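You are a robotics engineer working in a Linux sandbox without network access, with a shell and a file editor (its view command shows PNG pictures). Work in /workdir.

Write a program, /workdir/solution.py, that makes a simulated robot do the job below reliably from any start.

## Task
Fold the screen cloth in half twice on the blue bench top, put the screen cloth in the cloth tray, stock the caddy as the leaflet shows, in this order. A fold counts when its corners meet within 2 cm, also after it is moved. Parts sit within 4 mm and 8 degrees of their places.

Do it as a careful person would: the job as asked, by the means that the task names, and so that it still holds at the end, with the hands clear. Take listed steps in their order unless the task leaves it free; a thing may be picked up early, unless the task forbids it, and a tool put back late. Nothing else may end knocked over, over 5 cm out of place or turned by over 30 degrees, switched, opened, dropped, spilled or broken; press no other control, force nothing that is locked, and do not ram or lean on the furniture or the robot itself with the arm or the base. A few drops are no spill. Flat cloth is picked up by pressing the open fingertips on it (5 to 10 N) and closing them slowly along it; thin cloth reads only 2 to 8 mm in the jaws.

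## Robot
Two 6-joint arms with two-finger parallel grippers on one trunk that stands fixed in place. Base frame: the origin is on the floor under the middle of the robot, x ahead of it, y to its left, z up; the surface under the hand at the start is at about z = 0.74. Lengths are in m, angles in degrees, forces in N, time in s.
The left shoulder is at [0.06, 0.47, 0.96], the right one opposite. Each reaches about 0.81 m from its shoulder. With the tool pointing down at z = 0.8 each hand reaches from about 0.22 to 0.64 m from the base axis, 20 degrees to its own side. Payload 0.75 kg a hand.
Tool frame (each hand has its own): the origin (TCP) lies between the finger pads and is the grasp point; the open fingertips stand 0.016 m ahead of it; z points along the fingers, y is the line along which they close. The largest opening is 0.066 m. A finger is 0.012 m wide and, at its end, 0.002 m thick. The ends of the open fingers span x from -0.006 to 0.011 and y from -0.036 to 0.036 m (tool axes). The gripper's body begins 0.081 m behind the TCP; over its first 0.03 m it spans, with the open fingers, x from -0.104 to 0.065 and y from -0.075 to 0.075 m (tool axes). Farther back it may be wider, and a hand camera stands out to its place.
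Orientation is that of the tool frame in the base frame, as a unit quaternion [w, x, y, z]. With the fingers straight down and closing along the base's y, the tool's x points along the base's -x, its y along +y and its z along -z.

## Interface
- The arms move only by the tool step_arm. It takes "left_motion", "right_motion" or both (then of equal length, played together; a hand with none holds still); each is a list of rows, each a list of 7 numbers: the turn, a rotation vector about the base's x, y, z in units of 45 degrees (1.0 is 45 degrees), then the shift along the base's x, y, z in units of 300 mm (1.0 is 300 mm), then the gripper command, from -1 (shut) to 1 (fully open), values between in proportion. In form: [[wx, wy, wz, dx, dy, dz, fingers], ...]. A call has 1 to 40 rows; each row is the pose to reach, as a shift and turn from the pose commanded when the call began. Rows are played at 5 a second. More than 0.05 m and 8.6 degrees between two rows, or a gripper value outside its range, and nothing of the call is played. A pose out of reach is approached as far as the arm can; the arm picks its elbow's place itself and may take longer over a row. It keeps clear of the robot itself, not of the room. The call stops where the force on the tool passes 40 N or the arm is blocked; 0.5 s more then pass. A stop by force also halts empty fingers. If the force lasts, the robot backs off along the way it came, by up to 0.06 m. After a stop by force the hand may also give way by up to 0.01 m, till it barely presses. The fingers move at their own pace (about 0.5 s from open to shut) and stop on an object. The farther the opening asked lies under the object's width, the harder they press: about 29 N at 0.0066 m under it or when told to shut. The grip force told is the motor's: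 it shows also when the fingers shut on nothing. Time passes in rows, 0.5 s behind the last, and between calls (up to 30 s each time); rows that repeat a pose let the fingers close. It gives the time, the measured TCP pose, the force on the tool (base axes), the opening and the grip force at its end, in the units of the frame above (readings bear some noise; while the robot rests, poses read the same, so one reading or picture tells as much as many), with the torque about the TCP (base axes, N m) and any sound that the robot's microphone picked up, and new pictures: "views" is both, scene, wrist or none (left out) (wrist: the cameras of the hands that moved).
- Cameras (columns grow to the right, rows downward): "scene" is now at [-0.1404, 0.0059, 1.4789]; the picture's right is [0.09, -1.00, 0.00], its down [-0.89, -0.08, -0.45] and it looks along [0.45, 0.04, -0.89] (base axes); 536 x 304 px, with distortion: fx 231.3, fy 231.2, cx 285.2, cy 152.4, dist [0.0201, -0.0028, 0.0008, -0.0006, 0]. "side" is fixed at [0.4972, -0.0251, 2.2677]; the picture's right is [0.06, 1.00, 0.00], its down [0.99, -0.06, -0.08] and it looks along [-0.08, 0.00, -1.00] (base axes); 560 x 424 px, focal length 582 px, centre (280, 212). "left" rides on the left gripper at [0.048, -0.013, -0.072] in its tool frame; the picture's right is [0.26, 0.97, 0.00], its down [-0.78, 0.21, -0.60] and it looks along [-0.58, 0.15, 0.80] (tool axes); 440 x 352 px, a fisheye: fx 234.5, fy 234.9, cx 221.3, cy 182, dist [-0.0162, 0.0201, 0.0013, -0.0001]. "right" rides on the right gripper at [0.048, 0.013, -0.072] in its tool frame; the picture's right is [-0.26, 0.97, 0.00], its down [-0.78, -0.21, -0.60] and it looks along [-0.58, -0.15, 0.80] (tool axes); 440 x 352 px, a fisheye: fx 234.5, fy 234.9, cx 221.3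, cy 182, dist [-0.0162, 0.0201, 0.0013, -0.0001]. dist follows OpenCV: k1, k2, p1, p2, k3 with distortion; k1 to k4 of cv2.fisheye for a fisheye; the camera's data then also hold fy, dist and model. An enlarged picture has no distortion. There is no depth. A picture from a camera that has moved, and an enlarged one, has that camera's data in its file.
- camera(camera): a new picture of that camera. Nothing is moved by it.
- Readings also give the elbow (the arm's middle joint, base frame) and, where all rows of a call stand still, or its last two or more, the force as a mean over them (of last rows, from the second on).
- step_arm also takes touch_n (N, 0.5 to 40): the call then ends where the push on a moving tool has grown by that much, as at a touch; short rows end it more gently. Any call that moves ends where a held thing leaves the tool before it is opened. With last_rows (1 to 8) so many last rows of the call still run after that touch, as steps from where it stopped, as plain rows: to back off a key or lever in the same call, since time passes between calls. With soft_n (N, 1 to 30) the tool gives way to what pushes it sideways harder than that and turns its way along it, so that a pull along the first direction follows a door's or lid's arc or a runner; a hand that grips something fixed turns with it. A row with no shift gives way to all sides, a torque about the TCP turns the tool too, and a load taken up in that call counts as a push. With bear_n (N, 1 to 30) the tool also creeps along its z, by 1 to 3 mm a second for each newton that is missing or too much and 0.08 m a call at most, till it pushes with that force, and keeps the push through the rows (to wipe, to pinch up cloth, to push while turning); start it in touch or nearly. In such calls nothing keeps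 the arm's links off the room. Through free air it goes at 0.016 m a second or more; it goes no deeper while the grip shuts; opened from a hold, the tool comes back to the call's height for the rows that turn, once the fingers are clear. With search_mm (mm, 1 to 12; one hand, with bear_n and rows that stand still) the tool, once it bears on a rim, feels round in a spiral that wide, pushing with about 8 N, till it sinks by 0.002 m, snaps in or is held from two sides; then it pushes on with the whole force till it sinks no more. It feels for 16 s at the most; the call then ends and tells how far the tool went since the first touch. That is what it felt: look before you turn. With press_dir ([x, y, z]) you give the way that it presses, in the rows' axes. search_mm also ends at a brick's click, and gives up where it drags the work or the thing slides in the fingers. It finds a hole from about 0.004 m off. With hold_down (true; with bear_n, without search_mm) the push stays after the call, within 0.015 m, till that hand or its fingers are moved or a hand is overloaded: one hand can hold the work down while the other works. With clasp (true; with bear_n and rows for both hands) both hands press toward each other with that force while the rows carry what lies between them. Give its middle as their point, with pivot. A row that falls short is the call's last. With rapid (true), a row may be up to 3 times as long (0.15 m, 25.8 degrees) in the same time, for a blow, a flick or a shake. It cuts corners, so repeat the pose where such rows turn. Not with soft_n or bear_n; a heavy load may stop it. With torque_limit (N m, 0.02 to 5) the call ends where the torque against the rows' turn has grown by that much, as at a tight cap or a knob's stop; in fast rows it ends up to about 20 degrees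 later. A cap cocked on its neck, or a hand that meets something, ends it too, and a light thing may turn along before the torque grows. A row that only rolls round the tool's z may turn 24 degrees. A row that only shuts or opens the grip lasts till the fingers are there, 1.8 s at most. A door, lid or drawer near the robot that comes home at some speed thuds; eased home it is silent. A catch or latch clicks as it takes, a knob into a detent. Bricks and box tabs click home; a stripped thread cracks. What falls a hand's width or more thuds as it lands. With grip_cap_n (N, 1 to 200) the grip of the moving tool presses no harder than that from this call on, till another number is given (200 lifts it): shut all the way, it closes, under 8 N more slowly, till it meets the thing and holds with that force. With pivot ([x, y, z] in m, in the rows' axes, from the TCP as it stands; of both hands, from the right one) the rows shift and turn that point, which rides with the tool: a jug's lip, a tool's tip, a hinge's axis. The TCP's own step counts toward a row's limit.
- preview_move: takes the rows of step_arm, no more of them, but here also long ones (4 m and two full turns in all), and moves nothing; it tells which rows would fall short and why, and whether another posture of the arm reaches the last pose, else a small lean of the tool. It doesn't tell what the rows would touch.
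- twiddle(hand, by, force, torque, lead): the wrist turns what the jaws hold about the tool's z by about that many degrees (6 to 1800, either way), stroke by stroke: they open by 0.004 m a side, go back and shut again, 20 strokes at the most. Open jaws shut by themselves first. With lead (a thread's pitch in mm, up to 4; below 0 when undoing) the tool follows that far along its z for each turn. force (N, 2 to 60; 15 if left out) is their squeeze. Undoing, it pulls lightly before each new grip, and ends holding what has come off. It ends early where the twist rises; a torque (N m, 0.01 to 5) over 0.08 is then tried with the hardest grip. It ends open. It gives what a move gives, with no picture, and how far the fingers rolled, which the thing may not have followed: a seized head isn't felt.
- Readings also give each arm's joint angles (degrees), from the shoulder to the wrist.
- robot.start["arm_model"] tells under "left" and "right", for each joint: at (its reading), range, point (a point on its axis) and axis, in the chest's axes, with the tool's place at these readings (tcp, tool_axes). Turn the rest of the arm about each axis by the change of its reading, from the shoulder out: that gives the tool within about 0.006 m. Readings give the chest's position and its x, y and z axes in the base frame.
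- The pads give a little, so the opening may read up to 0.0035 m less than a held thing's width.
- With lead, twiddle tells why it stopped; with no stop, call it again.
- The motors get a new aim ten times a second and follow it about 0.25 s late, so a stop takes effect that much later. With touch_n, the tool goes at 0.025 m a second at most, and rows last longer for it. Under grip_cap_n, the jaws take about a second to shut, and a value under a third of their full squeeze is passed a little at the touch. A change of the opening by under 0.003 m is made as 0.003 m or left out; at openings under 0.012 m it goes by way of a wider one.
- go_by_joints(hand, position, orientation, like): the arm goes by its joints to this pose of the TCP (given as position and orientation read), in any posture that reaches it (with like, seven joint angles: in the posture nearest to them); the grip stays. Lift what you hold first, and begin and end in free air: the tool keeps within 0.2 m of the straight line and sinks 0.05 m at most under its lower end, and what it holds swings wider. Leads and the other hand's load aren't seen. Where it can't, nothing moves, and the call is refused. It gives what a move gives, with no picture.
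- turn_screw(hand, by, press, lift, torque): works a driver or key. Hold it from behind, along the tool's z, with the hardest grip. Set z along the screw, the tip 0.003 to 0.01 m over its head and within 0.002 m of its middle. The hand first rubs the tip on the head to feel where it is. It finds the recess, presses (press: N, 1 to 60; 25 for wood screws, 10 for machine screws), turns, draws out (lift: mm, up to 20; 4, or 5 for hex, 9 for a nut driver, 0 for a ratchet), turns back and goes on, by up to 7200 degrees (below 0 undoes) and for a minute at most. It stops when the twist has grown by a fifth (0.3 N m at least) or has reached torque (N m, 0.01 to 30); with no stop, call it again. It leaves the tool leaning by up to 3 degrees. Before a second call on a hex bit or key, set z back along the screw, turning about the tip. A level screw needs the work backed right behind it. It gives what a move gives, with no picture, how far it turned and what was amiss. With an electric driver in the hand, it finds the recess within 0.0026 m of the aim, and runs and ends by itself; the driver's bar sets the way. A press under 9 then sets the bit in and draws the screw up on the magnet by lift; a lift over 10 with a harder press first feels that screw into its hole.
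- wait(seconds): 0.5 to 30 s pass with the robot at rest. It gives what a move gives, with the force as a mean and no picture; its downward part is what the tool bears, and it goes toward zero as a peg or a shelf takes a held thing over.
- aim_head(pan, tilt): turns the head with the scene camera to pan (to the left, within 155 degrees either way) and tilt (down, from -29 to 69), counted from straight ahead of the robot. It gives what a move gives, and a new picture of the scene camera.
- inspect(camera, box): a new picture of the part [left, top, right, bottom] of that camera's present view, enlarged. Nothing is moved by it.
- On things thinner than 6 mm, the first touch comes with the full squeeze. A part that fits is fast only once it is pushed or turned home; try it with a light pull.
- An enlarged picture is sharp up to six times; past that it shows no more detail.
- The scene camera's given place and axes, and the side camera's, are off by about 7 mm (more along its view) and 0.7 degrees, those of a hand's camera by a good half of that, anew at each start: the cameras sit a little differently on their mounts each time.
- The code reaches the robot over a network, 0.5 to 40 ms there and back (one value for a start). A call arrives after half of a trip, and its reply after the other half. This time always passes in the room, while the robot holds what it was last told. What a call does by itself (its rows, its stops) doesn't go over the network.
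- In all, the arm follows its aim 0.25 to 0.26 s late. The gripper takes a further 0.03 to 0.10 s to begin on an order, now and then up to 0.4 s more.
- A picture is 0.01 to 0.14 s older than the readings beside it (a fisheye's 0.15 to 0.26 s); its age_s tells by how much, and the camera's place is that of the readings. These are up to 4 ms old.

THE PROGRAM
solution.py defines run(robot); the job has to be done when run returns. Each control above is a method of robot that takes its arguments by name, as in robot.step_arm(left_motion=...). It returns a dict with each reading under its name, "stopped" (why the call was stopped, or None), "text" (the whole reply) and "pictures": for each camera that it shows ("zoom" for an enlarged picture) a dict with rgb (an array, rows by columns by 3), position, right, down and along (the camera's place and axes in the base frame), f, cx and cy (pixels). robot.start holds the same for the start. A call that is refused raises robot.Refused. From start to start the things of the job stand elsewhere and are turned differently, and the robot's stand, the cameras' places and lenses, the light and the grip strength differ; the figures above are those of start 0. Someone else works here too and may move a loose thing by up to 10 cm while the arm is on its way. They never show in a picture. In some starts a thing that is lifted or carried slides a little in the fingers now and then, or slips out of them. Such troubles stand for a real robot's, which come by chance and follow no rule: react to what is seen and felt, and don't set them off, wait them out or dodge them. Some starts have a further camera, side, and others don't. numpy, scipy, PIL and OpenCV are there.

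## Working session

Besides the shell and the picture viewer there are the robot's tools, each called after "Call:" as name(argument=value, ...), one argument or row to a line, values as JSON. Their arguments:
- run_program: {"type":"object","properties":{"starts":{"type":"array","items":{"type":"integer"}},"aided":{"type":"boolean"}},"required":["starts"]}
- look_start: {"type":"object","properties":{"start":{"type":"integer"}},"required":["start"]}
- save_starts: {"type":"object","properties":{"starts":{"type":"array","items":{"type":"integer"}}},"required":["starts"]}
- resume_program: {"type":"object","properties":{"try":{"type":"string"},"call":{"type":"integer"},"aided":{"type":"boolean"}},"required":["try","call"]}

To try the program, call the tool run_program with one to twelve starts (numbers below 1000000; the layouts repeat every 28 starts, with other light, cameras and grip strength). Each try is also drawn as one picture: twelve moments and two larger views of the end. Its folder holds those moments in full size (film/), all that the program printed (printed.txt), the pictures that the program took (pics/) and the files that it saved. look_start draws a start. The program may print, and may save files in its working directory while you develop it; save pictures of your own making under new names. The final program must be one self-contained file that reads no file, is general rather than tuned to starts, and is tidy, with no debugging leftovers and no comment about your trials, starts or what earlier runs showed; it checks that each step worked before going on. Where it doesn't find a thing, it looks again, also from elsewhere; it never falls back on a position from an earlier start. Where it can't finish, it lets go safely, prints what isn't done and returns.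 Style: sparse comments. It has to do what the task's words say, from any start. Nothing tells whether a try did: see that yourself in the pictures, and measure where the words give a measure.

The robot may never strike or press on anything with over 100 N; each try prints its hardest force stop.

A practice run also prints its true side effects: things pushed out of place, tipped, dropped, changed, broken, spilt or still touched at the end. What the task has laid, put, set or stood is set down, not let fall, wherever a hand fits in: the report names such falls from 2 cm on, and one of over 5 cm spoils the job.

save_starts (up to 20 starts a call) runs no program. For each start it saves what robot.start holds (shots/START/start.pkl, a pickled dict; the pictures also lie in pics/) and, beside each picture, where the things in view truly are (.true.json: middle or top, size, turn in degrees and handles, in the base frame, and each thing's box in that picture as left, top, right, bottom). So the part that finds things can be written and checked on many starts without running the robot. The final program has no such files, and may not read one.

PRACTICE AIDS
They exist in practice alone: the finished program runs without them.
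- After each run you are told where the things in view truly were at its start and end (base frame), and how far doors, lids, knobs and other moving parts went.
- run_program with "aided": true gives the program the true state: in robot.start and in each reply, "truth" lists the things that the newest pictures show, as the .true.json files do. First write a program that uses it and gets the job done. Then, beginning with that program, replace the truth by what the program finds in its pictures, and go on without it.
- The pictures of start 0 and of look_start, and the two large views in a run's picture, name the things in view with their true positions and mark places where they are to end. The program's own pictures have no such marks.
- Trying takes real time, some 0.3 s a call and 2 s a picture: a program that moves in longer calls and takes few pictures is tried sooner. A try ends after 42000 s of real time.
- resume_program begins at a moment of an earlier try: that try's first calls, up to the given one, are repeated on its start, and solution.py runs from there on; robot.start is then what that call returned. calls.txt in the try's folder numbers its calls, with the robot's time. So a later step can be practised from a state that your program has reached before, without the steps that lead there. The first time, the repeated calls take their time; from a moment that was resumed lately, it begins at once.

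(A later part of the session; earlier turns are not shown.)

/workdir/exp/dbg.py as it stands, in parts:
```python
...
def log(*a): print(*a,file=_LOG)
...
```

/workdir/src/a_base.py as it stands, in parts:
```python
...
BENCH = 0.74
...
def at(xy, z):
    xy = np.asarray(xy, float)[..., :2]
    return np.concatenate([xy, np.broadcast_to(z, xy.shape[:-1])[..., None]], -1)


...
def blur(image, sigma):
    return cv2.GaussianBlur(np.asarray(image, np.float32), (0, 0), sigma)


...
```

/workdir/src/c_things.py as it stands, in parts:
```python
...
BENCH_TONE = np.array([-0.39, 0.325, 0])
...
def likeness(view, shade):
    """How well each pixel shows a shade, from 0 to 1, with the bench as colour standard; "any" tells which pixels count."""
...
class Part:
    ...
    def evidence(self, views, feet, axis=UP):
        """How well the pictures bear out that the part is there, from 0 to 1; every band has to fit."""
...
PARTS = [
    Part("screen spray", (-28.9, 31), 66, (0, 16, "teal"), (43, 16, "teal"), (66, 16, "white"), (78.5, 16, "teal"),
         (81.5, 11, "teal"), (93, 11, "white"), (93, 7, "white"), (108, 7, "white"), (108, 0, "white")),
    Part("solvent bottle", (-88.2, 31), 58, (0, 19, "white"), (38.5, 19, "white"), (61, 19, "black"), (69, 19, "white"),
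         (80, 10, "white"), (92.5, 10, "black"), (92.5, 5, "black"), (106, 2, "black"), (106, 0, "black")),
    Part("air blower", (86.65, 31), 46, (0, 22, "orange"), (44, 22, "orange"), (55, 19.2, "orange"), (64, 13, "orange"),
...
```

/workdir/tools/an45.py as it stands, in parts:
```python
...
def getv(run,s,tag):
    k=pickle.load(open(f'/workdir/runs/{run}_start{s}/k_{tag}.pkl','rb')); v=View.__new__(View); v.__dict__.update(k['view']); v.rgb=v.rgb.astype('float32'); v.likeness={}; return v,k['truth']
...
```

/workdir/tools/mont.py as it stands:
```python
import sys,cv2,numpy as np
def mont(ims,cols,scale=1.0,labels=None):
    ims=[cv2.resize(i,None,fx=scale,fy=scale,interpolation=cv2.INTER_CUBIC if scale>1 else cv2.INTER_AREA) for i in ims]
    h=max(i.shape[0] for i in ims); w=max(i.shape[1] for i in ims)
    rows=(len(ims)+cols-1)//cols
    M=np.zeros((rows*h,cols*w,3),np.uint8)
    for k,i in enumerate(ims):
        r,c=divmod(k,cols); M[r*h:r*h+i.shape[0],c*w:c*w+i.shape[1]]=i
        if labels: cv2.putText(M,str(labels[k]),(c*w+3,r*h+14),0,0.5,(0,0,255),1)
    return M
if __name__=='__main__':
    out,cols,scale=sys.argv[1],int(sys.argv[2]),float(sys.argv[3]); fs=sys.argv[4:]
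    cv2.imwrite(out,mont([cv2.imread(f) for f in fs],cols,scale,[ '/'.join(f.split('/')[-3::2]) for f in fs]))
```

```bash
cd /workdir && cat src/d_bench.py src/e_parts.py exp/h1.py exp/dbg.py tools/mk.sh tools/ru.sh
```

```text
PARK = {"left": np.array([0.35, 0.52, 1.04, 0, 0, 0]), "right": np.array([0.32, -0.6, 1.04, 0, 0, 0])}
LOOKOUTS = np.array([[0.27, -0.3, 1.0, 0, -5, 0], [0.33, -0.52, 1.0, 60, 0, 0], [0.36, -0.1, 1.0, -70, 0, 0]])
RIGHT_SIDE = np.array([[0.17, -0.66], [0.74, 0.14]])
LEFT_SIDE = np.array([[0.17, 0.05], [0.72, 0.74]])
TRAY_SIDE, TRAY_TOP = 0.22, BENCH + 0.025


class Frame:
    """Plane axes: u at an angle from the base's x, v to its left."""

    def __init__(self, origin, angle):
        self.origin, self.angle = np.array(origin[:2], float), angle
        self.u = toward(angle)
        self.v = left_of(self.u)

    def xy(self, s, t=0.0):
        return self.origin + np.multiply.outer(s, self.u) + np.multiply.outer(t, self.v)

    def local(self, xy):
        return spun(np.asarray(xy)[..., :2] - self.origin, -self.angle)


def between(a, b, share):
    return Frame(a.origin + (b.origin - a.origin) * share, a.angle + (b.angle - a.angle) * share)


def area(low, high, z=BENCH):
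    return block([*low, z], [*high, z], 9)


def around(xy, half):
    return area(xy - half, xy + half)


def go(rig, paths, gaps=None, **options):
    if not rig.move(paths, gaps, **options):
        raise Failed("an arm was held up on its way")


def park(rig, *hands):
    paths = {}
    for hand in hands:
        pose = rig.pose(hand)
        paths[hand] = [raised(pose, max(0, BENCH + 0.21 - pose[2])), PARK[hand]]
    go(rig, paths, pace=0.04)


def find_tray(view, step=0.002):
    pale = sum(likeness(view, shade) for shade in ("white", "grey")) + yellow(view.rgb)
    plan, xy = plan_view(pale.astype(np.float32), view, *LEFT_SIDE, TRAY_TOP - 0.008, step)
    for outline in cv2.findContours(grown(grown(plan > 0.3, 2), -2).astype(np.uint8), cv2.RETR_EXTERNAL, cv2.CHAIN_APPROX_SIMPLE)[0]:
        middle, sides, angle = cv2.minAreaRect(outline)
        if (np.abs(np.array(sides) * step - TRAY_SIDE - 0.012) < 0.022).all() and cv2.contourArea(outline) > 0.88 * np.prod(sides):
            return Frame(LEFT_SIDE[0] + np.array(middle[::-1]) * step, (45 - angle) % 90 - 45)
    return None


def find_edge(view):
    """From which x on the bench top is seen."""
    plan, xy = plan_view(likeness(view, "bench"), view, (0.17, LEFT_SIDE[0, 1]), (0.4, 0.55), BENCH, 0.002)
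    return xy[((plan > 0.2).mean(1) > 0.3).argmax(), 0, 0]


class Bench:
    """Where the things were last seen; parts holds the feet of those that stand on the bench."""

    def __init__(self, rig):
        self.rig, self.parts, self.seated, self.caddy, self.tray, self.edge = rig, {}, [], None, None, None

    def hole(self, part):
        return at(self.caddy[:2] + spun(part.hole, self.caddy[2]), HOLE_FLOOR)

    def solids(self, but=()):
        caddy = Solid(self.caddy[:2], CADDY_TOP, (0.24, 0.125), angle=self.caddy[2])
        tray = Solid(self.tray.origin, TRAY_TOP, (TRAY_SIDE, TRAY_SIDE), angle=self.tray.angle)
        feet = [(part, foot) for part, foot in self.parts.items() if part not in but] + [(part, self.hole(part)) for part in self.seated]
        return [TRUNK, caddy, tray] + [solid for part, foot in feet for solid in part.solids(foot)]

    def see_tray(self):
        for pan in (0, 25):
            self.rig.aim_head(pan, 50)
            view = self.rig.zoom(area(*LEFT_SIDE))
            self.tray, self.edge = find_tray(view), find_edge(view)
            note("tray", self, view)
            if self.tray is not None:
                return self.rig.aim_head(0, 50)
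        raise Failed("the cloth tray is not to be seen")

    def survey(self, held=None):
        """Finds the caddy and the standing parts, from more sides as long as one is missing."""
        park(self.rig, "right")
        self.rig.aim_head(0, 50)
        views, wanted = [self.rig.zoom(area(*RIGHT_SIDE, BENCH + 0.04))], [part for part in PARTS if part not in self.seated + [held]]
        for pose in LOOKOUTS:
            go(self.rig, {"right": pose}, rest=2, pace=0.04)
            views.append(self.rig.wrist("right"))
            self.caddy, sure = find_caddy(views, *RIGHT_SIDE)
            found = {part: find_standing(part, views, *RIGHT_SIDE, self.solids(PARTS)) for part in wanted}
            self.parts = {part: foot for part, (foot, evidence) in found.items() if evidence > 0.4}
            note("parts", self, sure, found, views)
            if sure > 0.1 - 0.008 * len(self.seated) and len(self.parts) == len(wanted):
                return

    def is_disturbed(self, view):
        """Whether a hand camera sees a standing part away from its place."""
        found = [(find_standing(part, [view], foot[:2] - 0.11, foot[:2] + 0.11, self.solids(PARTS)), foot) for part, foot in self.parts.items()]
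        note("others", " ".join("%.2f/%.0f" % (sure, 1000 * norm(now - foot)) for (now, sure), foot in found))
        return any(sure > 0.6 and norm(now - foot) > 0.03 for (now, sure), foot in found)


def see_cloth(rig):
    """An enlarged picture of the cloth."""
    for pan in (0, 20, -20):
        rig.aim_head(pan, 50)
        whole = rig.scene()
        plan, xy = plan_view(yellow(whole.rgb).astype(np.float32), whole, (0.17, -0.4), (0.8, 0.5), BENCH, 0.005)
        points = xy[largest(plan > 0.5)]
        if len(points) > 400:
            return rig.zoom(area(points.min(0) - 0.04, points.max(0) + 0.04))
    raise Failed("the screen cloth is not to be seen")


def corners_in(rig, view):
    """The spread cloth's corners: far left, near left, near right, far right."""
    corners = quad_corners(*rim_on_bench(rig.calibration.place(view), *cloth_rim(view)))
    if corners is None:
        raise Failed("the screen cloth does not lie spread out")
    return corners


def has_moved(rig, before, now):
    """Whether the cloth's rim, as far as it is seen now, has left its place."""
    (known, known_normals), (points, normals) = (rim_on_bench(rig.calibration.place(view), *cloth_rim(view)) for view in (before, now))
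    return len(points) > 40 and np.mean(cKDTree(np.c_[known, 0.02 * known_normals]).query(np.c_[points, 0.02 * normals])[0] > 0.008) > 0.3


def calibrate(rig, hand, side):
    """Ties a hand to the scene camera by looking at the cloth from four sides."""
    arm = rig.arms[hand]
    for _ in range(3):
        scene, views = see_cloth(rig), []
        middle = corners_in(rig, scene).mean(0)
        for back, aside, z, twist, tilt, roll in ((0.01, 0.19, 0.92, -10, 0, 0), (0.12, 0.16, 0.99, -25, 10, 8),
                                                  (0.13, 0.1, 0.91, 30, 0, -8), (0.19, -0.04, 0.96, -15, 12, 0)):
            out = np.array([max(0.27, middle[0] - back), middle[1] + side * aside]) - arm.shoulder[:2]
            xy = arm.shoulder[:2] + unit(out) * min(norm(out), 0.55)
            go(rig, {hand: np.r_[xy, z, bearing(middle - xy) + side * twist, tilt, side * roll]}, rest=2, pace=0.04)
            views.append(rig.wrist(hand))
        park(rig, hand)
        tips = find_tips(views)
        if tips is not None and not has_moved(rig, scene, rig.zoom(around(middle, 0.25))):
            rig.calibration.add_tips(views[-1], *tips)
            if sum(match_rim(rig, view, scene) for view in views) >= 3:
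                return
    raise Failed(f"the {hand} hand's camera does not agree with the head's")


TRAVEL = BENCH + 0.148
GRIP = 20
TILTS, HEADINGS = np.meshgrid(np.arange(-15, 46, 5.0), np.arange(-160, 161, 10.0), indexing="ij")


def holding(part, foot, heading, tilt):
    return np.r_[foot + UP * part.hold - axes([0, 0, 0, heading, tilt, 0])[:, 0] * PAD_X, heading, tilt, 0]


def postures(bench, part, foot, play):
    """For each tilt, the best pose for holding a standing part, and its merit: its clearance, less tolls."""
    arm = bench.rig.arms["right"]
    angles = np.c_[arm.outward(foot) + HEADINGS.ravel(), -TILTS.ravel()]
    R = Rotation.from_euler("ZY", angles, degrees=True).as_matrix() * [-1, 1, -1]
    tcp = foot + UP * part.hold - R[..., 0] * PAD_X
    points = tcp[:, None] + hand_points("right", part.opening(play)) @ R.transpose(0, 2, 1)
    room = np.full(len(R), 0.012)
    for solid in bench.solids([part]) + [Solid((0, 0), BENCH, (9, 9)), Solid(arm.shoulder, 1.1, radius=0.1)]:
        if solid.distance(at(foot, BENCH)) < 0.16:
            room = np.minimum(room, solid.distance(points).min(1))
    wrist = tcp - R[..., 2] * arm.hand_length - arm.shoulder
    far = np.maximum(norm(wrist), norm(wrist + UP * 0.11)) - (Arm.REACH - 0.004)
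    near = 0.17 - norm(wrist[:, :2])
    droop = np.arctan2(wrist[:, 2], norm(wrist[:, :2])) - np.arccos(np.minimum(norm(wrist) / 0.605, 1))
    straight = (at(unit(wrist[:, :2]) * np.cos(droop)[:, None], np.sin(droop)) * R[..., 2]).sum(1) - 0.93
    toll = 2 * np.maximum(0, np.max([far, near, 0.3 * straight], axis=0))
    merit = (room - toll).reshape(TILTS.shape) - 3e-6 * TILTS ** 2 - 1.2e-7 * HEADINGS ** 2
    return [holding(part, foot, arm.outward(foot) + HEADINGS[0, k], tilt) for k, tilt in zip(merit.argmax(1), TILTS[:, 0])], merit.max(1)


def travel(rig, goal, height, gaps=None):
    """Leads the right hand straight up to a height, and along it till it is over a pose."""
    go(rig, {"right": [raised(pose, max(0, height - pose[2])) for pose in (rig.pose("right"), goal)]}, gaps, rest=2)


def release(rig, gap):
    rig.grip({"right": gap}, rows=2, rest=1, grip_cap_n=200)
    pose = rig.pose("right")
    go(rig, {"right": raised(pose, max(0.005, TRAVEL - pose[2]))}, pace=0.015, rest=2)


def free_spot(bench, part, near, needed=None):
    """A place to stand a part, near a point and clear of the needed points."""
    spots = block([max(bench.edge + 0.04, 0.27), -0.56, BENCH], [0.58, -0.05, BENCH], 0.015)
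    room = [solid.distance(spots) for solid in bench.solids([part])] + [np.full(len(spots), 0.07)]
    if needed is not None:
        room.append(cKDTree(needed[needed[:, 2] < BENCH + part.height + 0.02, :2]).query(spots[:, :2])[0] - 0.01)
    return spots[(np.min(room, axis=0) - 0.03 * norm(spots - near)).argmax()]


class Errand:
    """Taking a part somewhere with the right hand; once it is held, foot and axis place it in the tool's frame."""

    def __init__(self, bench, part):
        self.rig, self.bench, self.part = bench.rig, bench, part
        self.foot = self.axis = self.row = None

    def holds(self):
        return self.foot is not None and self.rig.gap("right") > 0.6 * self.part.opening(0)

    def look(self):
        if not self.holds():
            raise Failed(f"the {self.part.name} slipped out of the hand")
        return self.rig.wrist("right")

    def pick(self, goal):
        rig, part = self.rig, self.part
        if part not in self.bench.parts:
            raise Failed(f"the {part.name} is not to be seen standing")
        near = self.bench.parts[part]
        (poses, here), (_, there) = postures(self.bench, part, near, 0.018), postures(self.bench, part, goal, 0.008)
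        self.row = (np.minimum(here, there) + 0.3 * (here + there)).argmax()
        pose = poses[self.row]
        note("---", part.name, pose[3:5], here[self.row] * 1000, there[self.row] * 1000)
        travel(rig, pose, TRAVEL, {"right": part.opening(0.018)})
        view = rig.wrist("right")
        foot, sure = find_standing(part, [view], near[:2] - 0.03, near[:2] + 0.03)
        note("stand", part, (foot - near) * 1000, sure)
        if sure < 0.4 or norm(foot - near) > 0.025 or self.bench.is_disturbed(view):
            raise Failed(f"the {part.name} or its neighbours do not stay in place")
        foot = at(fit_standing(part, view, foot)[0], BENCH)
        pose = holding(part, foot, *pose[3:5])
        go(rig, {"right": [raised(pose, TRAVEL - pose[2] - 0.008), pose]}, pace=0.014)
        foot, share = fit_standing(part, rig.wrist("right"), foot)
        pose = holding(part, foot, *pose[3:5])
        note("down", part, (pose - rig.pose("right"))[:3] * 1000, share)
        if share < 0.2:
            raise Failed(f"the {part.name} is not between the fingers")
        if norm(pose[:3] - rig.pose("right")[:3]) > 0.002:
            go(rig, {"right": pose}, pace=0.004)
        pose = rig.pose("right")
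        self.foot, self.axis = (foot - pose[:3]) @ axes(pose) * [1, 0, 1], unit(axes(pose)[2] * [1, 0, 1])
        rig.grip({"right": 0.0}, rows=3, rest=2, grip_cap_n=GRIP)
        note("gap", rig.gap("right") * 1000, rig.reading["right_grip_force"])
        del self.bench.parts[part]

    def seen(self, view, slide=0.0, swing=0.0, above=-1.0):
        """The held part's foot and axis by its edges, and the share of them found; the search may begin slid and swung."""
        p, R = view.tool
        axis = turn([0, np.radians(swing), 0]) @ self.axis
        foot = self.foot + self.axis * self.part.hold - axis * (self.part.hold + slide)
        foot, axis, share = fit_part(self.part, view, p + R @ foot, R @ axis, R.T * [[0.002], [0.001], [0.0015]],
                                     R.T[:2] * np.radians([[1.0], [2.0]]), (0.004, 0.002, 0.0012), above)
        return (foot - p) @ R, axis @ R, share

    def has_slid(self, view):
        foot, _, share = self.seen(view, above=0.02)
        note("slid", self.part, (foot - self.foot) * 1000, share)
        return norm(foot - self.foot) > 0.003

    def bring(self, goal):
        """Carries the part over a point and sees how it sits in the hand; gives the pose to leave it in, and the picture."""
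        poses, merits = postures(self.bench, self.part, goal, 0.008)
        if merits[self.row] < -0.006:
            raise Failed(f"there is no room to leave the {self.part.name}")
        travel(self.rig, poses[self.row], BENCH + 0.125 + self.part.hold)
        view = self.look()
        fits = [self.seen(view, slide, swing) for slide in (0, 0.005, 0.01) for swing in (0, -6, 6)]
        best = max(fits, key=lambda fit: fit[2] + 0.1 * (fit is fits[0]))
        note("held", self.part, (best[0] - self.foot) * 1000, np.degrees(view.tool[1] @ best[1])[:2], " ".join("%.0f" % (100 * f[2]) for f in fits))
        self.foot, self.axis, _ = best
        return poses[self.row], view

    def upright(self, foot, like):
        """The pose, near another, in which the held part stands upright on a point."""
        R = axes(like)
        lean = np.cross(R @ self.axis, UP)
        R = turn(lean * np.clip(2 - np.radians(3) / (norm(lean) + 1e-9), 0, 1)) @ R
        return pose_of(foot - R @ self.foot, R)

    def see_hole(self, view, reaches):
        """The middle of the part's ring; None if the caddy is not in its place."""
        holes, shares = fit_caddy(view, self.bench.caddy, reaches)
        note("rings", shares * 100)
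        if np.sort(shares)[-2] < 0.2:
            return None
        angle, shift = rigid_fit(np.array([part.hole for part in PARTS]), holes[:, :2])
        self.bench.caddy = np.r_[shift, angle]
        return holes[PARTS.index(self.part)]

    def enter(self, hole, like):
        """Lines the part up and dips it into its hole; gives the pose reached, or None if something was amiss."""
        rig = self.rig
        go(rig, {"right": [self.upright(hole + UP * height, like) for height in (max(0.03, rig.pose("right")[2] - like[2] - 0.045), 0.01)]}, pace=0.015)
        for height in (0.007, 0.006, None):
            view = self.look()
            hole = self.see_hole(view, (0.004, 0.002, 0.0015))
            if hole is None or self.has_slid(view):
                return None
            off = view.tool[0] + view.tool[1] @ self.foot - hole
            note("over", self.part, off * 1000)
            if norm(off[:2]) < 0.001 or height is None:
                break
            go(rig, {"right": self.upright(hole + UP * height, like)}, pace=0.015)
        pose = self.upright(hole - UP * 0.006, like)
        arrived = rig.move({"right": pose}, pace=0.004) and rig.pose("right")[2] < pose[2] + 0.0025
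        note("in", self.part, (rig.pose("right") - pose)[:3] * 1000, rig.reading["right_force"])
        return pose if arrived and not self.has_slid(self.look()) else None

    def insert(self):
        rig, bench, part = self.rig, self.bench, self.part
        self.pick(bench.hole(part))
        for _ in range(5):
            like, view = self.bring(bench.hole(part))
            hole = self.see_hole(view, (0.008, 0.004, 0.002, 0.0015))
            pose = None if hole is None else self.enter(hole, like)
            if hole is None:
                bench.survey(part)
            elif pose is not None:
                go(rig, {"right": raised(pose, -0.0165)}, pace=0.006)
                note("seat", part, (rig.pose("right") - raised(pose, -0.0165))[:3] * 1000, rig.reading["right_force"])
                self.foot = None
                release(rig, part.opening(0.008))
                view = rig.wrist("right")
                self.see_hole(view, (0.004, 0.002, 0.0015))
                foot, _, share = fit_part(part, view, bench.hole(part), UP, np.diag([0.001, 0.001, 0.003]), [], (0.004, 0.002, 0.0015), 0.03)
                note("left", part, (foot - bench.hole(part)) * 1000, share, part.evidence([view], bench.hole(part)))
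                return bench.seated.append(part)
        raise Failed(f"the {part.name} does not go into its hole")

    def set_down(self, spot):
        pose = self.upright(spot, self.bring(spot)[0])
        go(self.rig, {"right": [raised(pose, 0.03), raised(pose, 0.006)]}, pace=0.015)
        self.rig.press({"right": pose}, 3)
        self.foot, self.bench.parts[self.part] = None, spot
        release(self.rig, self.part.opening(0.012))

    def set_aside(self, needed):
        spot = free_spot(self.bench, self.part, self.bench.parts.get(self.part, PARK["right"][:3]), needed)
        self.pick(spot)
        self.set_down(spot)

    def persist(self, work, *details):
        """Does the work; where it goes wrong, the hand is freed and it begins again with a new look."""
        for last in (False, False, False, True):
            try:
                return work(self, *details)
            except Failed as trouble:
                note("trouble", self.part, trouble)
                if self.holds():
                    self.set_down(free_spot(self.bench, self.part, self.rig.pose("right")[:3]))
                self.foot = None
                release(self.rig, self.part.opening(0.018))
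                if last:
                    raise trouble
                self.bench.survey()
RIG=[None]; KEEP={}; NK=[0]
def keep(tag,v,**k):
    cv2.imwrite('s_%s.png'%tag,v.rgb[...,::-1].astype(np.uint8)); d=dict(v.__dict__); d['rgb']=v.rgb.astype(np.uint8); d['likeness']={}
    pickle.dump(dict(view=d,truth=dict(RIG[0].robot.T),**k),open('k_%s.pkl'%tag,'wb'))
_w=Rig.wrist; _z=Rig.zoom
def _wr(self,h,box=None):
    v=_w(self,h,box); keep('%03d%s'%(self.robot.n,h[0]),v); return v
def _zo(self,p):
    v=_z(self,p); keep('%03dz'%self.robot.n,v); return v
Rig.wrist=_wr; Rig.zoom=_zo
mm=lambda a:' '.join('(%s)'%' '.join('%.0f'%(1000*v) for v in r) for r in a)
SC=[None]
def world(rig):
    """truth -> calibrated frame, by the spread cloth"""
    v,T=SC[0]; C=corners_in(rig,v); C=np.array([C[norm(C-t).argmin()] for t in T]); ang,sh=rigid_fit(T,C)
    return lambda xy: spun(np.array(xy)[...,:2],ang)+sh
_sc=see_cloth
def see_cloth(rig):
    v=_sc(rig)
    if rig.robot.T['screen cloth']['lies_open']>0.95 or SC[0] is None: SC[0]=v,tc(rig)[:,:2]
    return v
def fmt(a): return ' '.join('%.1f'%x if isinstance(x,float) else str(np.round(x,1)) if isinstance(x,np.ndarray) else str(x) for x in a)
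def true_off(rig,p):
    t=rig.robot.T[p.name]; C=rig.robot.T['cleaning caddy']; return 'true %s z%.0f t%d'%(((t['centre'][:2]-spun(p.hole,C['yaw'])-C['centre'][:2])*1000).round(1),(t['foot_top_z'][0]-CADDY_TOP)*1000,t['tilt'])
def note(tag,*a):
    rig=RIG[0]; T=rig.robot.T; n='#%d'%rig.robot.n
    if tag=='tray': t=a[0].tray; log('N tray',n,t and ((t.origin-world(rig)(T['cloth tray inside']['top']))*1000).round(),a[0].edge)
    elif tag=='parts':
        to=world(rig); log('N parts',n,'caddy %.2f'%a[1],((a[0].caddy[:2]-to(T['cleaning caddy']['centre']))*1000).round(),' '.join('%.2f/%.0f'%(e,1000*norm(xy[:2]-to(T[p.name]['centre']))) for p,(xy,e) in a[2].items()))
    elif tag=='cloth':
        f=a[0]; rig.zoom(around(f.xy(0.0),0.2)); t=T['screen cloth']; Q=tc(rig)[[3,0,1,2]]; L=np.c_[f.local(world(rig)(Q)),Q[:,2]-0.741]
        ex=[(np.array([np.nan if y is None else y for y in x])*1000) if isinstance(x,(list,np.ndarray)) else x for x in a[2:]]
        if a[1] in('f1','take','far'): txt=mm([L[1]-L[0],L[2]-L[3]])+' c3,c2 '+mm(L[[0,3],:2])
        else: txt=mm(L[1:]-L[0])+' max %.0f top %.0f c3 '%(1000*norm(Q[:,None]-Q).max(),t['top_z']*1000-740)+mm(L[:1])
        log('C',a[1],n,txt,fmt(ex))
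    elif tag=='save': save(*a)
    elif tag=='look': rig.wrist(a[0])
    elif tag=='FAILED': log('FAILED',n,*a)
    elif a and isinstance(a[0],Part): log('P',tag,n,fmt([('%.2f'%x if isinstance(x,float) else x) for x in a[1:]]),true_off(rig,a[0]) if tag in('over','left','trouble','slid','held') else '')
    else: log('N',tag,n,fmt(a))
_run=run
_ri=Rig.__init__
def _init(self,robot): _ri(self,robot); RIG[0]=self
Rig.__init__=_init
def run(robot):
    _run(Spy(robot)); rig=RIG[0]; rig.aim_head(0,50); rig.zoom(area((0.2,-0.6),(0.7,0.6))); T=rig.robot.T; Q=tc(rig); tr=T['cloth tray inside']['top']
    log('R cloth max %.0f xy %.0f off %s'%(1000*norm(Q[:,None]-Q).max(),1000*norm((Q[:,None]-Q)[...,:2]).max(),mm([np.array(T['screen cloth']['centre'])-tr])),'| parts',*['ok' if norm(T[p.name]['centre'][:2]-spun(p.hole,T['cleaning caddy']['yaw'])-T['cleaning caddy']['centre'][:2])<0.004 and T[p.name]['tilt']<8 and abs(T[p.name]['foot_top_z'][0]-0.745)<0.003 else true_off(rig,p) for p in PARTS])
def plain(o):
    if isinstance(o,Part): return ('Part',o.name)
    if isinstance(o,(View,Frame,Arm)): return (type(o).__name__,{k:({} if k=='likeness' else v) for k,v in o.__dict__.items()})
    return ('raw',o)
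def unplain(o):
    if o[0]=='Part': return [p for p in PARTS if p.name==o[1]][0]
    if o[0]=='raw': return o[1]
    x=globals()[o[0]].__new__(globals()[o[0]]); x.__dict__.update(o[1]); return x
def save(tag,b,*more):
    rig=RIG[0]; rig.grip({'left':rig.arms['left'].order}); log('SAVE',tag,rig.robot.n)
    pickle.dump(dict(x=rig.calibration.x,arms={h:plain(a) for h,a in rig.arms.items()},whole=plain(rig.whole),head=rig.head,reading={k:v for k,v in rig.reading.items() if k!='pictures'},T=rig.robot.T,sc=(plain(SC[0][0]),SC[0][1]),
      parts={p.name:f for p,f in b.parts.items()},seated=[p.name for p in b.seated],caddy=b.caddy,tray=plain(b.tray),edge=b.edge,more=[plain(m) for m in more]),open('state_%s.pkl'%tag,'wb'))
def restore(robot,tag):
    import glob
    d=pickle.load(open(sorted(glob.glob('/workdir/runs/*_start%d/state_%s.pkl'%(START,tag)))[0],'rb')); rig=RIG[0]=Rig.__new__(Rig); rig.robot=Spy(robot); rig.robot.T=d['T']
    rig.arms={h:unplain(a) for h,a in d['arms'].items()}; rig.calibration=Calibration(rig.arms); rig.calibration.x=d['x']; rig.whole=unplain(d['whole']); rig.head=d['head']; rig.reading=d['reading']; SC[0]=unplain(d['sc'][0]),d['sc'][1]
    b=Bench(rig); P={p.name:p for p in PARTS}; b.parts={P[n]:f for n,f in d['parts'].items()}; b.seated=[P[n] for n in d['seated']]; b.caddy=d['caddy']; b.tray=unplain(d['tray']); b.edge=d['edge']
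    return rig,b,*[unplain(m) for m in d['more']]
import os,time,pickle
np.set_printoptions(precision=4,suppress=True,linewidth=200)
_LOG=open('log.txt','w',buffering=1)
def log(*a): print(*a,file=_LOG)
START=int(os.getcwd().split('start')[-1].split('_')[0]); K=START//28
class Spy:
    def __init__(s,rb): s.rb=rb; s.start=rb.start; s.Refused=rb.Refused; s.T={t['name']:t for t in rb.start.get('truth',[])}; s.T0=dict(s.T); s.n=0
    def __getattr__(s,n):
        def f(**k):
            r=getattr(s.rb,n)(**k); s.n+=1
            for t in r.get('truth',[]) or []: s.T[t['name']]=t
            if r.get('stopped'): log('STOP call',s.n,r['stopped'])
            elif n=='step_arm' and any(w in r['text'] for w in('short','reach','could not','limit')): log('SHORT call',s.n,[l[max(0,max(l.find(w) for w in('short','reach','limit'))-100):][:200] for l in r['text'].split('\n') if any(w in l for w in('short','reach','could not','limit'))][0][-200:])
            return r
        return f
def st(rig,tag,*hs):
    for h in hs or HANDS: log(tag,'#',rig.robot.n,h,rig.pose(h).round(3),'gap',rig.gap(h),'F',rig.reading[h+'_force'],rig.reading[h+'_grip_force'])
def tc(rig): return np.array(rig.robot.T['screen cloth']['own_corners'])

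#!/bin/sh
cd /workdir; cat src/[a-g]_*.py exp/dbg.py exp/h1.py "$@" > solution.py; python3 tools/lint.py
#!/bin/sh
for d in /workdir/runs/$1_*; do echo ${d##*start}; grep -E "^($2) " $d/log.txt | sed "s/'//g; s/  */ /g; s/, / /g; s/: /=/g; s/np.float64//g; s/\.\([] ]\)/\1/g" | cut -c1-${3:-170}; done
```

```bash
cd /workdir && cat runs/051_start76/log.txt | cut -c1-220; ls runs/051_start76
```

```text
N tray #27 [ 1. -2.] 0.23600000000000007
N parts #31 caddy 0.20 [-1.  1.] 0.73/1 0.73/2 0.70/2 0.63/1 0.79/2 0.73/3 0.72/1 0.64/1
N plan #34 [430. 117.] 10.6 19.4 []
N pinch #46 [0.0027, 0.0027] [0.3 0.5 0.3 0.3 0.1 0.1] [-2.   2.4 -1.2  0.2  0.3 -0.2]
N laid #50 [0.0027, 0.0027]
C f1 #54 (3 6 1) (1 2 2) c3,c2 (147 60) (-150 67) [-149.2   69.8] [152.1  67. ] [nan 7.2]
N near #57 [-149.2   68. ]
N land #62 [-4.1  3.1] None 4.1 3.0
C take #65 (0 6 1) (-7 -2 8) c3,c2 (88 65) (-170 68) 5.3 66.3
C far #68 (0 6 1) (-7 -2 8) c3,c2 (88 65) (-12 67) [97.9 67. ] [91.5 70.4]
C f2 #75 (0 7 1) (2 7 13) (-5 3 20) max 21 top 21 c3 (88 65 0) 
N sweep #78 [ 0.8  0.1 -0.4]
N pressed #81 4.2
C tap #82 (0 7 2) (4 7 9) (1 4 16) max 16 top 20 c3 (88 65 0) 
SAVE packet 84
N crease #86 -143.8
N land #91 [-10.6  -4.3] -10.9 1.8 -4.9
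C land #91 (0 7 2) (4 7 9) (1 4 16) max 16 top 22 c3 (88 65 0) 
C hold #94 (0 7 1) (1 6 10) (-7 3 16) max 18 top 38 c3 (87 65 0) [-48.    4.2] 4.6
C mid #96 (1 6 1) (2 5 10) (-9 7 10) max 15 top 91 c3 (77 59 0) 3.4
C down #98 (1 5 1) (-0 4 10) (-20 7 17) max 27 top 53 c3 (83 58 4) 3.4
C tray #103 (2 4 1) (-0 4 10) (-19 7 17) max 27 top 24 c3 (83 58 4) [83.8 70.5]
N sweep #106 [ 0.4  1.1 -0.8]
N pressed #110 2.5
C tap #111 (2 5 1) (1 5 10) (-18 8 17) max 26 top 24 c3 (83 57 4) 
N parts #117 caddy 0.17 [0. 1.] 0.75/1 0.71/2 0.69/2 0.62/2 0.78/2 0.73/0 0.71/2 0.65/1
N --- #117 screen spray [31.7  0. ] 12.0 12.0
P stand #119 [1.5 0.5 0. ] 0.75 
N others #119 0.75/2 0.34/106 0.75/3 0.33/115 0.84/1 0.51/30 0.76/1 0.36/81
P down #121 [ 1.4 -0.5 -3.3] 0.76 
N gap #123 30.0 18.0
P held #125 [ 0.4  1.3 -0.5] [ 1.4 -1.4] 57 57 51 53 40 48 30 40 14 true [-3.6  2.5] z100 t2
N rings #125 [ 66.7 100.    0.   39.6   0.    0.    0.   91.7]
N rings #127 [ 50.  100.   25.   31.2   0.    6.2   0.   10.4]
P slid #127 [ 0.3 -0.6 -0.1] 0.49 true [ 2.4 -3.5] z6 t1
P over #127 [ 1.7 -1.8  8.1] true [ 2.4 -3.5] z6 t1
N rings #129 [ 54.2 100.   20.8  31.2   0.   10.4   0.   10.4]
P slid #129 [ 0.6 -0.6  0.4] 0.49 true [ 1.4 -1.5] z5 t1
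P over #129 [ 0.7 -0.3  7. ] true [ 1.4 -1.5] z5 t1
P in #130 [-0.1 -0.5  0.1] [2.9, 0.5, 4.2] 
P slid #131 [ 0.8 -0.7 -0.1] 0.43 true [ 0.4 -1.5] z-8 t1
P seat #132 [-0.1  0.3  0.6] [4.1, 1.4, 7.2] 
N rings #135 [ 37.5 100.    2.1  50.    0.   41.7  97.9  58.3]
P left #135 [-0.7 -0.2 -2.6] 0.65 0.45 true [ 0.4 -0.5] z-24 t0
N --- #135 solvent bottle [13.4  0. ] 12.0 11.8
P stand #137 [18.  -3.1  0. ] 0.51 
N others #137 0.51/18 0.38/45 0.59/2 0.45/137 0.67/2 0.47/21 0.68/4
P down #139 [-8.   1.5  0.3] 0.18 
P trouble #139 the solvent bottle is not between the fingers true [-183.7  -72.3] z-29 t0
N parts #145 caddy 0.17 [0. 1.] 0.72/2 0.70/3 0.63/2 0.78/2 0.73/3 0.71/2 0.65/1
N --- #145 solvent bottle [13.5  0. ] 12.0 11.8
P stand #147 [17.7 -3.1  0. ] 0.51 
N others #147 0.52/18 0.39/46 0.59/2 0.45/137 0.69/1 0.48/18 0.68/4
P down #149 [-7.3 -0.7  0.1] 0.17 
P trouble #149 the solvent bottle is not between the fingers true [-183.7  -72.3] z-29 t0
N parts #155 caddy 0.17 [0. 1.] 0.72/2 0.69/2 0.62/2 0.78/2 0.73/3 0.71/2 0.65/1
N --- #155 solvent bottle [13.5  0. ] 12.0 11.8
P stand #157 [16.9 -3.9  0. ] 0.53 
N others #157 0.52/18 0.37/44 0.58/2 0.44/137 0.68/2 0.53/11 0.68/4
P down #159 [-7.2  0.6 -0.9] 0.18 
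P trouble #159 the solvent bottle is not between the fingers true [-183.7  -73.3] z-29 t1
N parts #165 caddy 0.17 [0. 1.] 0.72/2 0.69/3 0.63/2 0.79/2 0.73/3 0.71/1 0.64/1
N --- #165 solvent bottle [13.7  0. ] 12.0 11.8
P stand #167 [17.5 -3.8  0. ] 0.52 
N others #167 0.52/18 0.38/48 0.60/2 0.45/137 0.68/1 0.47/94 0.67/4
P down #169 [-7.9 -0.4  1.5] 0.21 
N gap #171 36.1 17.8
P held #173 [11.5  2.1  9.5] [4.8 5.7] 10 11 17 7 13 13 6 13 24 true [-8.7 -7.3] z93 t5
N rings #173 [16.7 20.8  0.   0.   8.3 45.8  0.   0. ]
N rings #175 [20.8 50.   0.   0.   0.  47.9  2.1  0. ]
P slid #175 [ 1.3 -1.6 -0.8] 0.23 true [-0.7 -4.3] z10 t8
P over #175 [-0.8 -0.9  9.8] true [-0.7 -4.3] z10 t8
N rings #177 [18.8 50.   0.   0.   2.1 58.3 16.7  6.2]
P slid #177 [ 1.4 -1.4 -1.2] 0.24 true [-0.7 -4.3] z6 t8
P over #177 [-1.1 -1.   6.3] true [-0.7 -4.3] z6 t8
N rings #179 [18.8 52.1  0.   0.   0.  62.5 18.8  6.2]
P slid #179 [ 0.9 -1.9 -1. ] 0.23 true [ 1.3 -3.3] z6 t8
P over #179 [0.9 0.1 5.8] true [ 1.3 -3.3] z6 t8
P in #180 [-0.3 -0.4  0.2] [3.7, 1.7, 4.6] 
P slid #181 [ 1.6 -2.  -1.4] 0.18 true [ 0.3 -4.3] z-6 t8
STOP call 182 stopped in row 4 (right hand): the held thing left the tool; the commanded pose is now the measured one
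P trouble #182 an arm was held up on its way true [ -9.7 -12.3] z-21 t22
FAILED #184 an arm was held up on its way
R cloth max 26 xy 20 off (-5 -11 4) | parts ok true [ -9.7 -12.3] z-21 t21 true [-93.5 -31.9] z-29 t0 true [-202.7 -118.7] z-29 t0 true [-154.9 -147.3] z-29 t0 true [-154.1 -143.2] z-29 t0 true [-217.    -8.9] z-29 t0 tr
calls.txt
film
film.png
k_004z.pkl
k_006r.pkl
k_008r.pkl
k_010r.pkl
k_012r.pkl
k_014z.pkl
k_016z.pkl
k_018l.pkl
k_020l.pkl
k_022l.pkl
k_024l.pkl
k_026z.pkl
k_027z.pkl
k_029z.pkl
k_031r.pkl
k_034z.pkl
k_036z.pkl
k_037l.pkl
k_038r.pkl
k_040z.pkl
k_054z.pkl
k_055z.pkl
k_057l.pkl
k_062l.pkl
k_065l.pkl
k_066z.pkl
k_068l.pkl
k_069z.pkl
k_076z.pkl
k_083z.pkl
k_086l.pkl
k_091l.pkl
k_092z.pkl
k_094l.pkl
k_095z.pkl
k_097z.pkl
k_099z.pkl
k_103l.pkl
k_104z.pkl
k_112z.pkl
k_115z.pkl
k_117r.pkl
k_119r.pkl
k_121r.pkl
k_125r.pkl
k_127r.pkl
k_129r.pkl
k_131r.pkl
k_135r.pkl
k_137r.pkl
k_139r.pkl
k_143z.pkl
k_145r.pkl
k_147r.pkl
k_149r.pkl
k_153z.pkl
k_155r.pkl
k_157r.pkl
k_159r.pkl
k_163z.pkl
k_165r.pkl
k_167r.pkl
k_169r.pkl
k_173r.pkl
k_175r.pkl
k_177r.pkl
k_179r.pkl
k_181r.pkl
k_188z.pkl
log.txt
pics
printed.txt
s_004z.png
s_006r.png
s_008r.png
s_010r.png
s_012r.png
s_014z.png
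s_016z.png
s_018l.png
s_020l.png
s_022l.png
s_024l.png
s_026z.png
s_027z.png
s_029z.png
s_031r.png
s_034z.png
s_036z.png
s_037l.png
s_038r.png
s_040z.png
s_054z.png
s_055z.png
s_057l.png
s_062l.png
s_065l.png
s_066z.png
s_068l.png
s_069z.png
s_076z.png
s_083z.png
s_086l.png
s_091l.png
s_092z.png
s_094l.png
s_095z.png
s_097z.png
s_099z.png
s_103l.png
s_104z.png
s_112z.png
s_115z.png
s_117r.png
s_119r.png
s_121r.png
s_125r.png
s_127r.png
s_129r.png
s_131r.png
s_135r.png
s_137r.png
s_139r.png
s_143z.png
s_145r.png
s_147r.png
s_149r.png
s_153z.png
s_155r.png
s_157r.png
s_159r.png
s_163z.png
s_165r.png
s_167r.png
s_169r.png
s_173r.png
s_175r.png
s_177r.png
s_179r.png
s_181r.png
s_188z.png
solution.py
state_packet.pkl
```

```bash
cd /workdir/runs/051_start76 && python3 ../../tools/mont.py /tmp/m.png 3 1.0 s_117r.png s_137r.png s_139r.png s_173r.png s_177r.png s_181r.png
```

```text
(no output)
```

View /tmp/m.png

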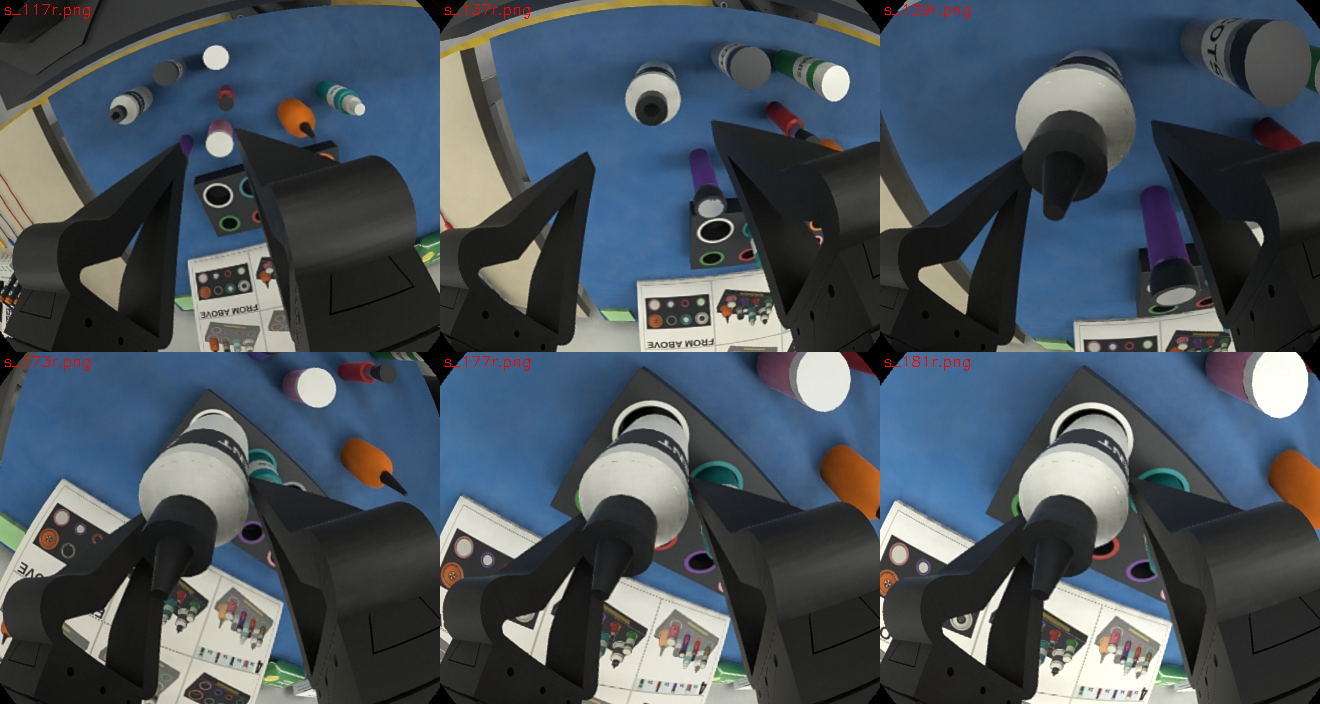

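```bash
cd /workdir && cat tools/off.py tools/an45.py | head -60; cat tools/an49.py | head -60
```

```text
import sys,pickle,glob,time; sys.path.insert(0,'/workdir/tools')
from tab2 import truth
def load(*extra):
    G={}
    for f in sorted(glob.glob('/workdir/src/[a-z]_*.py'))+list(extra): exec(compile(open(f).read(),f,'exec'),G)
    return G
class Rb:
    def __init__(s,n): s.start=pickle.load(open(f'/workdir/shots/{n}/start.pkl','rb'))
def views(G,run,start):
    K=pickle.load(open(f'/workdir/runs/{run}_start{start}/keep.pkl','rb'))
    for k in K.values():
        v=G['View'].__new__(G['View']); v.__dict__.update(k['view']); v.rgb=v.rgb.astype('float32'); v.likeness={}; k['view']=v
    return K
import sys; sys.path.insert(0,'/workdir/tools')
from off import *; G=load(); globals().update(G)
np.set_printoptions(precision=1,suppress=True,linewidth=200)
def getv(run,s,tag):
    k=pickle.load(open(f'/workdir/runs/{run}_start{s}/k_{tag}.pkl','rb')); v=View.__new__(View); v.__dict__.update(k['view']); v.rgb=v.rgb.astype('float32'); v.likeness={}; return v,k['truth']
if __name__=='__main__':
  for i,p in enumerate(PARTS):
    out=[]
    for s in (0,8,35,54):
        try: v,T=getv('045',s,'p%d_03'%i)
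        except Exception: continue
        C=T['cleaning caddy']; cad=np.r_[C['centre'][:2],C['yaw']]; P,R=v.tool
        held=(R.T@(UP*-p.hold)+[PAD_X,0,0],R[2]*[1,0,1])
        held,sh=see_held(p,v,held); held,sh=see_held(p,v,held); o=''
        for n in (3,4,5):
            v,T=getv('045',s,'p%d_%02d'%(i,n)); P,R=v.tool; t=T[p.name]; C=T['cleaning caddy']
            holes,_=fit_caddy(v,cad,(0.008,0.004,0.002,0.0015)); e=P+R@(held[0]+unit(held[1])*p.height/2)-holes[i]
            tr=np.array(t['centre'])-at(C['centre'][:2]+spun(p.hole,C['yaw']),CADDY_TOP); o+=' %s%d'%(((e-tr)@R*1000),t['tilt'])
        print(p.name[:6],s,o,np.degrees(R@held[1])[:2])
from an45 import *
import glob,os
np.set_printoptions(precision=2)
def bench_tone(view):
    r, g, b = np.moveaxis(np.log(blur(view.rgb, 0.6) + 12), -1, 0)
    seen = np.stack([r - g, b - g, np.maximum(np.maximum(r, g), b)], -1)
    bench = (np.abs(seen[..., :2] - SHADES["bench"][:2]) < 0.2).all(-1)
    return seen,np.median(seen[bench],axis=0)
def mk(gain):
    def likeness(view, shade):
        if not view.likeness:
            seen,tone=bench_tone(view)
            seen-= (tone-[*SHADES['bench'][:2],0])*[gain,gain,1]
            view.likeness["any"] = unhidden(view)
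            for name, s in SHADES.items():
                far = (((seen - s[:3]) / s[3:]) ** 2).sum(-1)
                view.likeness[name] = np.exp(-far ** 1.5 / 6).astype(np.float32) * view.likeness["any"]
        return view.likeness[shade]
    return likeness
if __name__=='__main__':
  for run,s in [('048',s) for s in (57,58,59)]+[('049',s) for s in range(61,70)]:
    print(s,end=' ')
    for gain in (0,1):
        G['likeness']=mk(gain); vs=[getv(run,s,t)[0] for t in('028z','030r')]; T=getv(run,s,'030r')[1]
        if gain==0: print(*[bench_tone(v)[1] for v in vs],end=' ')
        c,sure=find_caddy(vs,*RIGHT_SIDE); ev=[find_standing(p,vs,np.array(T[p.name]['centre'][:2])-.03,np.array(T[p.name]['centre'][:2])+.03)[1] for p in PARTS]
        print('| %.2f min %.2f mean %.2f'%(sure,min(ev),np.mean(ev)),end=' ')
    print()
```

```bash
cd /workdir && cat > tools/an52.py <<'E'
from an45 import *
np.set_printoptions(precision=2)
v,T=getv('051',76,'137r'); p=PARTS[1]
t=np.array(T[p.name]['centre'][:2]); print(t)
xs=np.arange(-30,31,3)/1000
E=p.evidence([v],at(t+np.stack(np.meshgrid(xs,xs,indexing='ij'),-1).reshape(-1,2),BENCH)).reshape(len(xs),-1)
print((E*100).astype(int))
ims=[v.rgb]+[np.repeat(likeness(v,s)[...,None],3,2)*255 for s in('white','black','grey')]
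ims=[cv2.resize(i[30:160,150:280],None,fx=3,fy=3,interpolation=cv2.INTER_NEAREST) for i in ims]
cv2.imwrite('/tmp/m.png',np.hstack(ims)[...,::-1])
r, g, b = np.moveaxis(np.log(blur(v.rgb, 0.6) + 12), -1, 0)
seen = np.stack([r - g, b - g, np.maximum(np.maximum(r, g), b)], -1)
bench = (np.abs(seen[..., :2] - BENCH_TONE[:2]) < 0.2).all(-1); seen -= np.median(seen[bench], axis=0) - BENCH_TONE
for y in range(56,130,3): print(y,v.rgb[y,213],seen[y,213])
E
cd tools && python3 an52.py
```

```text
[ 0.26 -0.42]
[[17 17 15 15 15 15 15 15 16 18 18 18 18 18 18 18 16 16 15 15 15]
 [17 16 15 16 15 15 15 15 15 18 18 18 18 18 17 16 15 15 15 15 15]
 [16 15 15 15 15 15 15 16 16 17 18 18 18 18 17 16 15 15 15 15 15]
 [15 16 18 19 18 16 15 15 16 18 18 18 18 18 18 16 15 14 15 15 16]
 [16 20 20 20 21 21 20 18 16 17 18 19 19 18 18 15 15 16 14 15 14]
 [18 21 19 20 21 21 21 21 19 22 18 20 19 18 16 16 17 17 17 17 16]
 [22 23 23 23 22 20 22 24 21 21 23 19 19 22 19 20 20 21 20 19 19]
 [25 25 26 24 24 23 21 23 26 24 26 26 24 21 20 23 21 21 21 18 17]
 [26 27 27 27 25 25 27 27 32 34 31 30 30 28 25 21 21 20 22 22 20]
 [26 27 27 27 26 29 32 33 32 39 34 33 34 31 27 26 23 23 24 24 25]
 [26 27 26 25 28 34 38 37 37 37 45 38 35 32 33 30 28 25 26 27 27]
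 [27 27 26 30 36 38 36 38 43 44 46 42 41 41 40 38 32 27 27 27 27]
 [26 30 29 35 37 36 36 37 40 44 47 43 42 43 38 41 38 27 24 26 27]
 [29 27 34 35 36 39 39 38 41 44 49 46 43 39 34 38 39 33 25 26 26]
 [29 26 35 37 38 42 43 40 41 45 47 46 42 39 39 38 38 33 28 27 25]
 [24 30 34 34 36 38 36 38 39 43 43 43 40 42 42 41 36 31 29 28 25]
 [27 26 32 31 33 36 30 37 37 48 47 41 36 38 39 38 37 35 28 28 24]
 [24 25 29 32 32 31 30 32 37 48 50 37 34 30 36 36 34 34 29 26 22]
 [23 26 31 33 33 28 36 34 40 37 39 38 31 29 33 31 32 32 28 23 21]
 [23 25 29 31 35 34 31 34 33 30 33 35 32 31 31 32 32 29 24 24 20]
 [20 25 25 30 33 34 30 28 28 28 28 30 30 30 35 34 30 30 24 22 19]]
56 [ 53.  79. 109.] [-0.38  0.32 -0.13]
59 [50. 73. 99.] [-0.35  0.3  -0.22]
62 [64. 78. 91.] [-0.21  0.18 -0.29]
65 [75. 85. 97.] [-0.15  0.15 -0.26]
68 [22. 27. 34.] [-0.17  0.19 -1.07]
71 [83. 89. 94.] [-0.1   0.08 -0.3 ]
74 [201. 203. 194.] [-0.05 -0.01  0.39]
77 [197. 197. 184.] [-0.04 -0.03  0.42]
80 [198. 197. 185.] [-0.04 -0.03  0.42]
83 [193. 195. 181.] [-0.05 -0.03  0.41]
86 [191. 191. 178.] [-0.04 -0.03  0.39]
89 [183. 183. 172.] [-0.04 -0.02  0.32]
92 [64. 64. 59.] [-0.04 -0.03 -0.58]
95 [54. 55. 52.] [-0.05 -0.   -0.71]
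98 [42. 43. 43.] [-0.06  0.03 -0.93]
101 [40. 41. 42.] [-0.07  0.04 -0.94]
104 [17. 18. 19.] [-0.07  0.06 -1.44]
107 [18. 19. 20.] [-0.07  0.07 -1.47]
110 [21. 22. 22.] [-0.08  0.04 -1.4 ]
113 [22. 24. 25.] [-0.09  0.08 -1.32]
116 [26. 29. 29.] [-0.11  0.05 -1.2 ]
119 [36. 38. 39.] [-0.08  0.04 -1.02]
122 [34. 35. 34.] [-0.07  0.02 -1.08]
125 [35. 51. 68.] [-0.32  0.26 -0.47]
128 [ 60. 100. 143.] [-0.47  0.36  0.11][ WARN:0@0.706] global loadsave.cpp:1063 imwrite_ Unsupported depth image for selected encoder is fallbacked to CV_8U.
```

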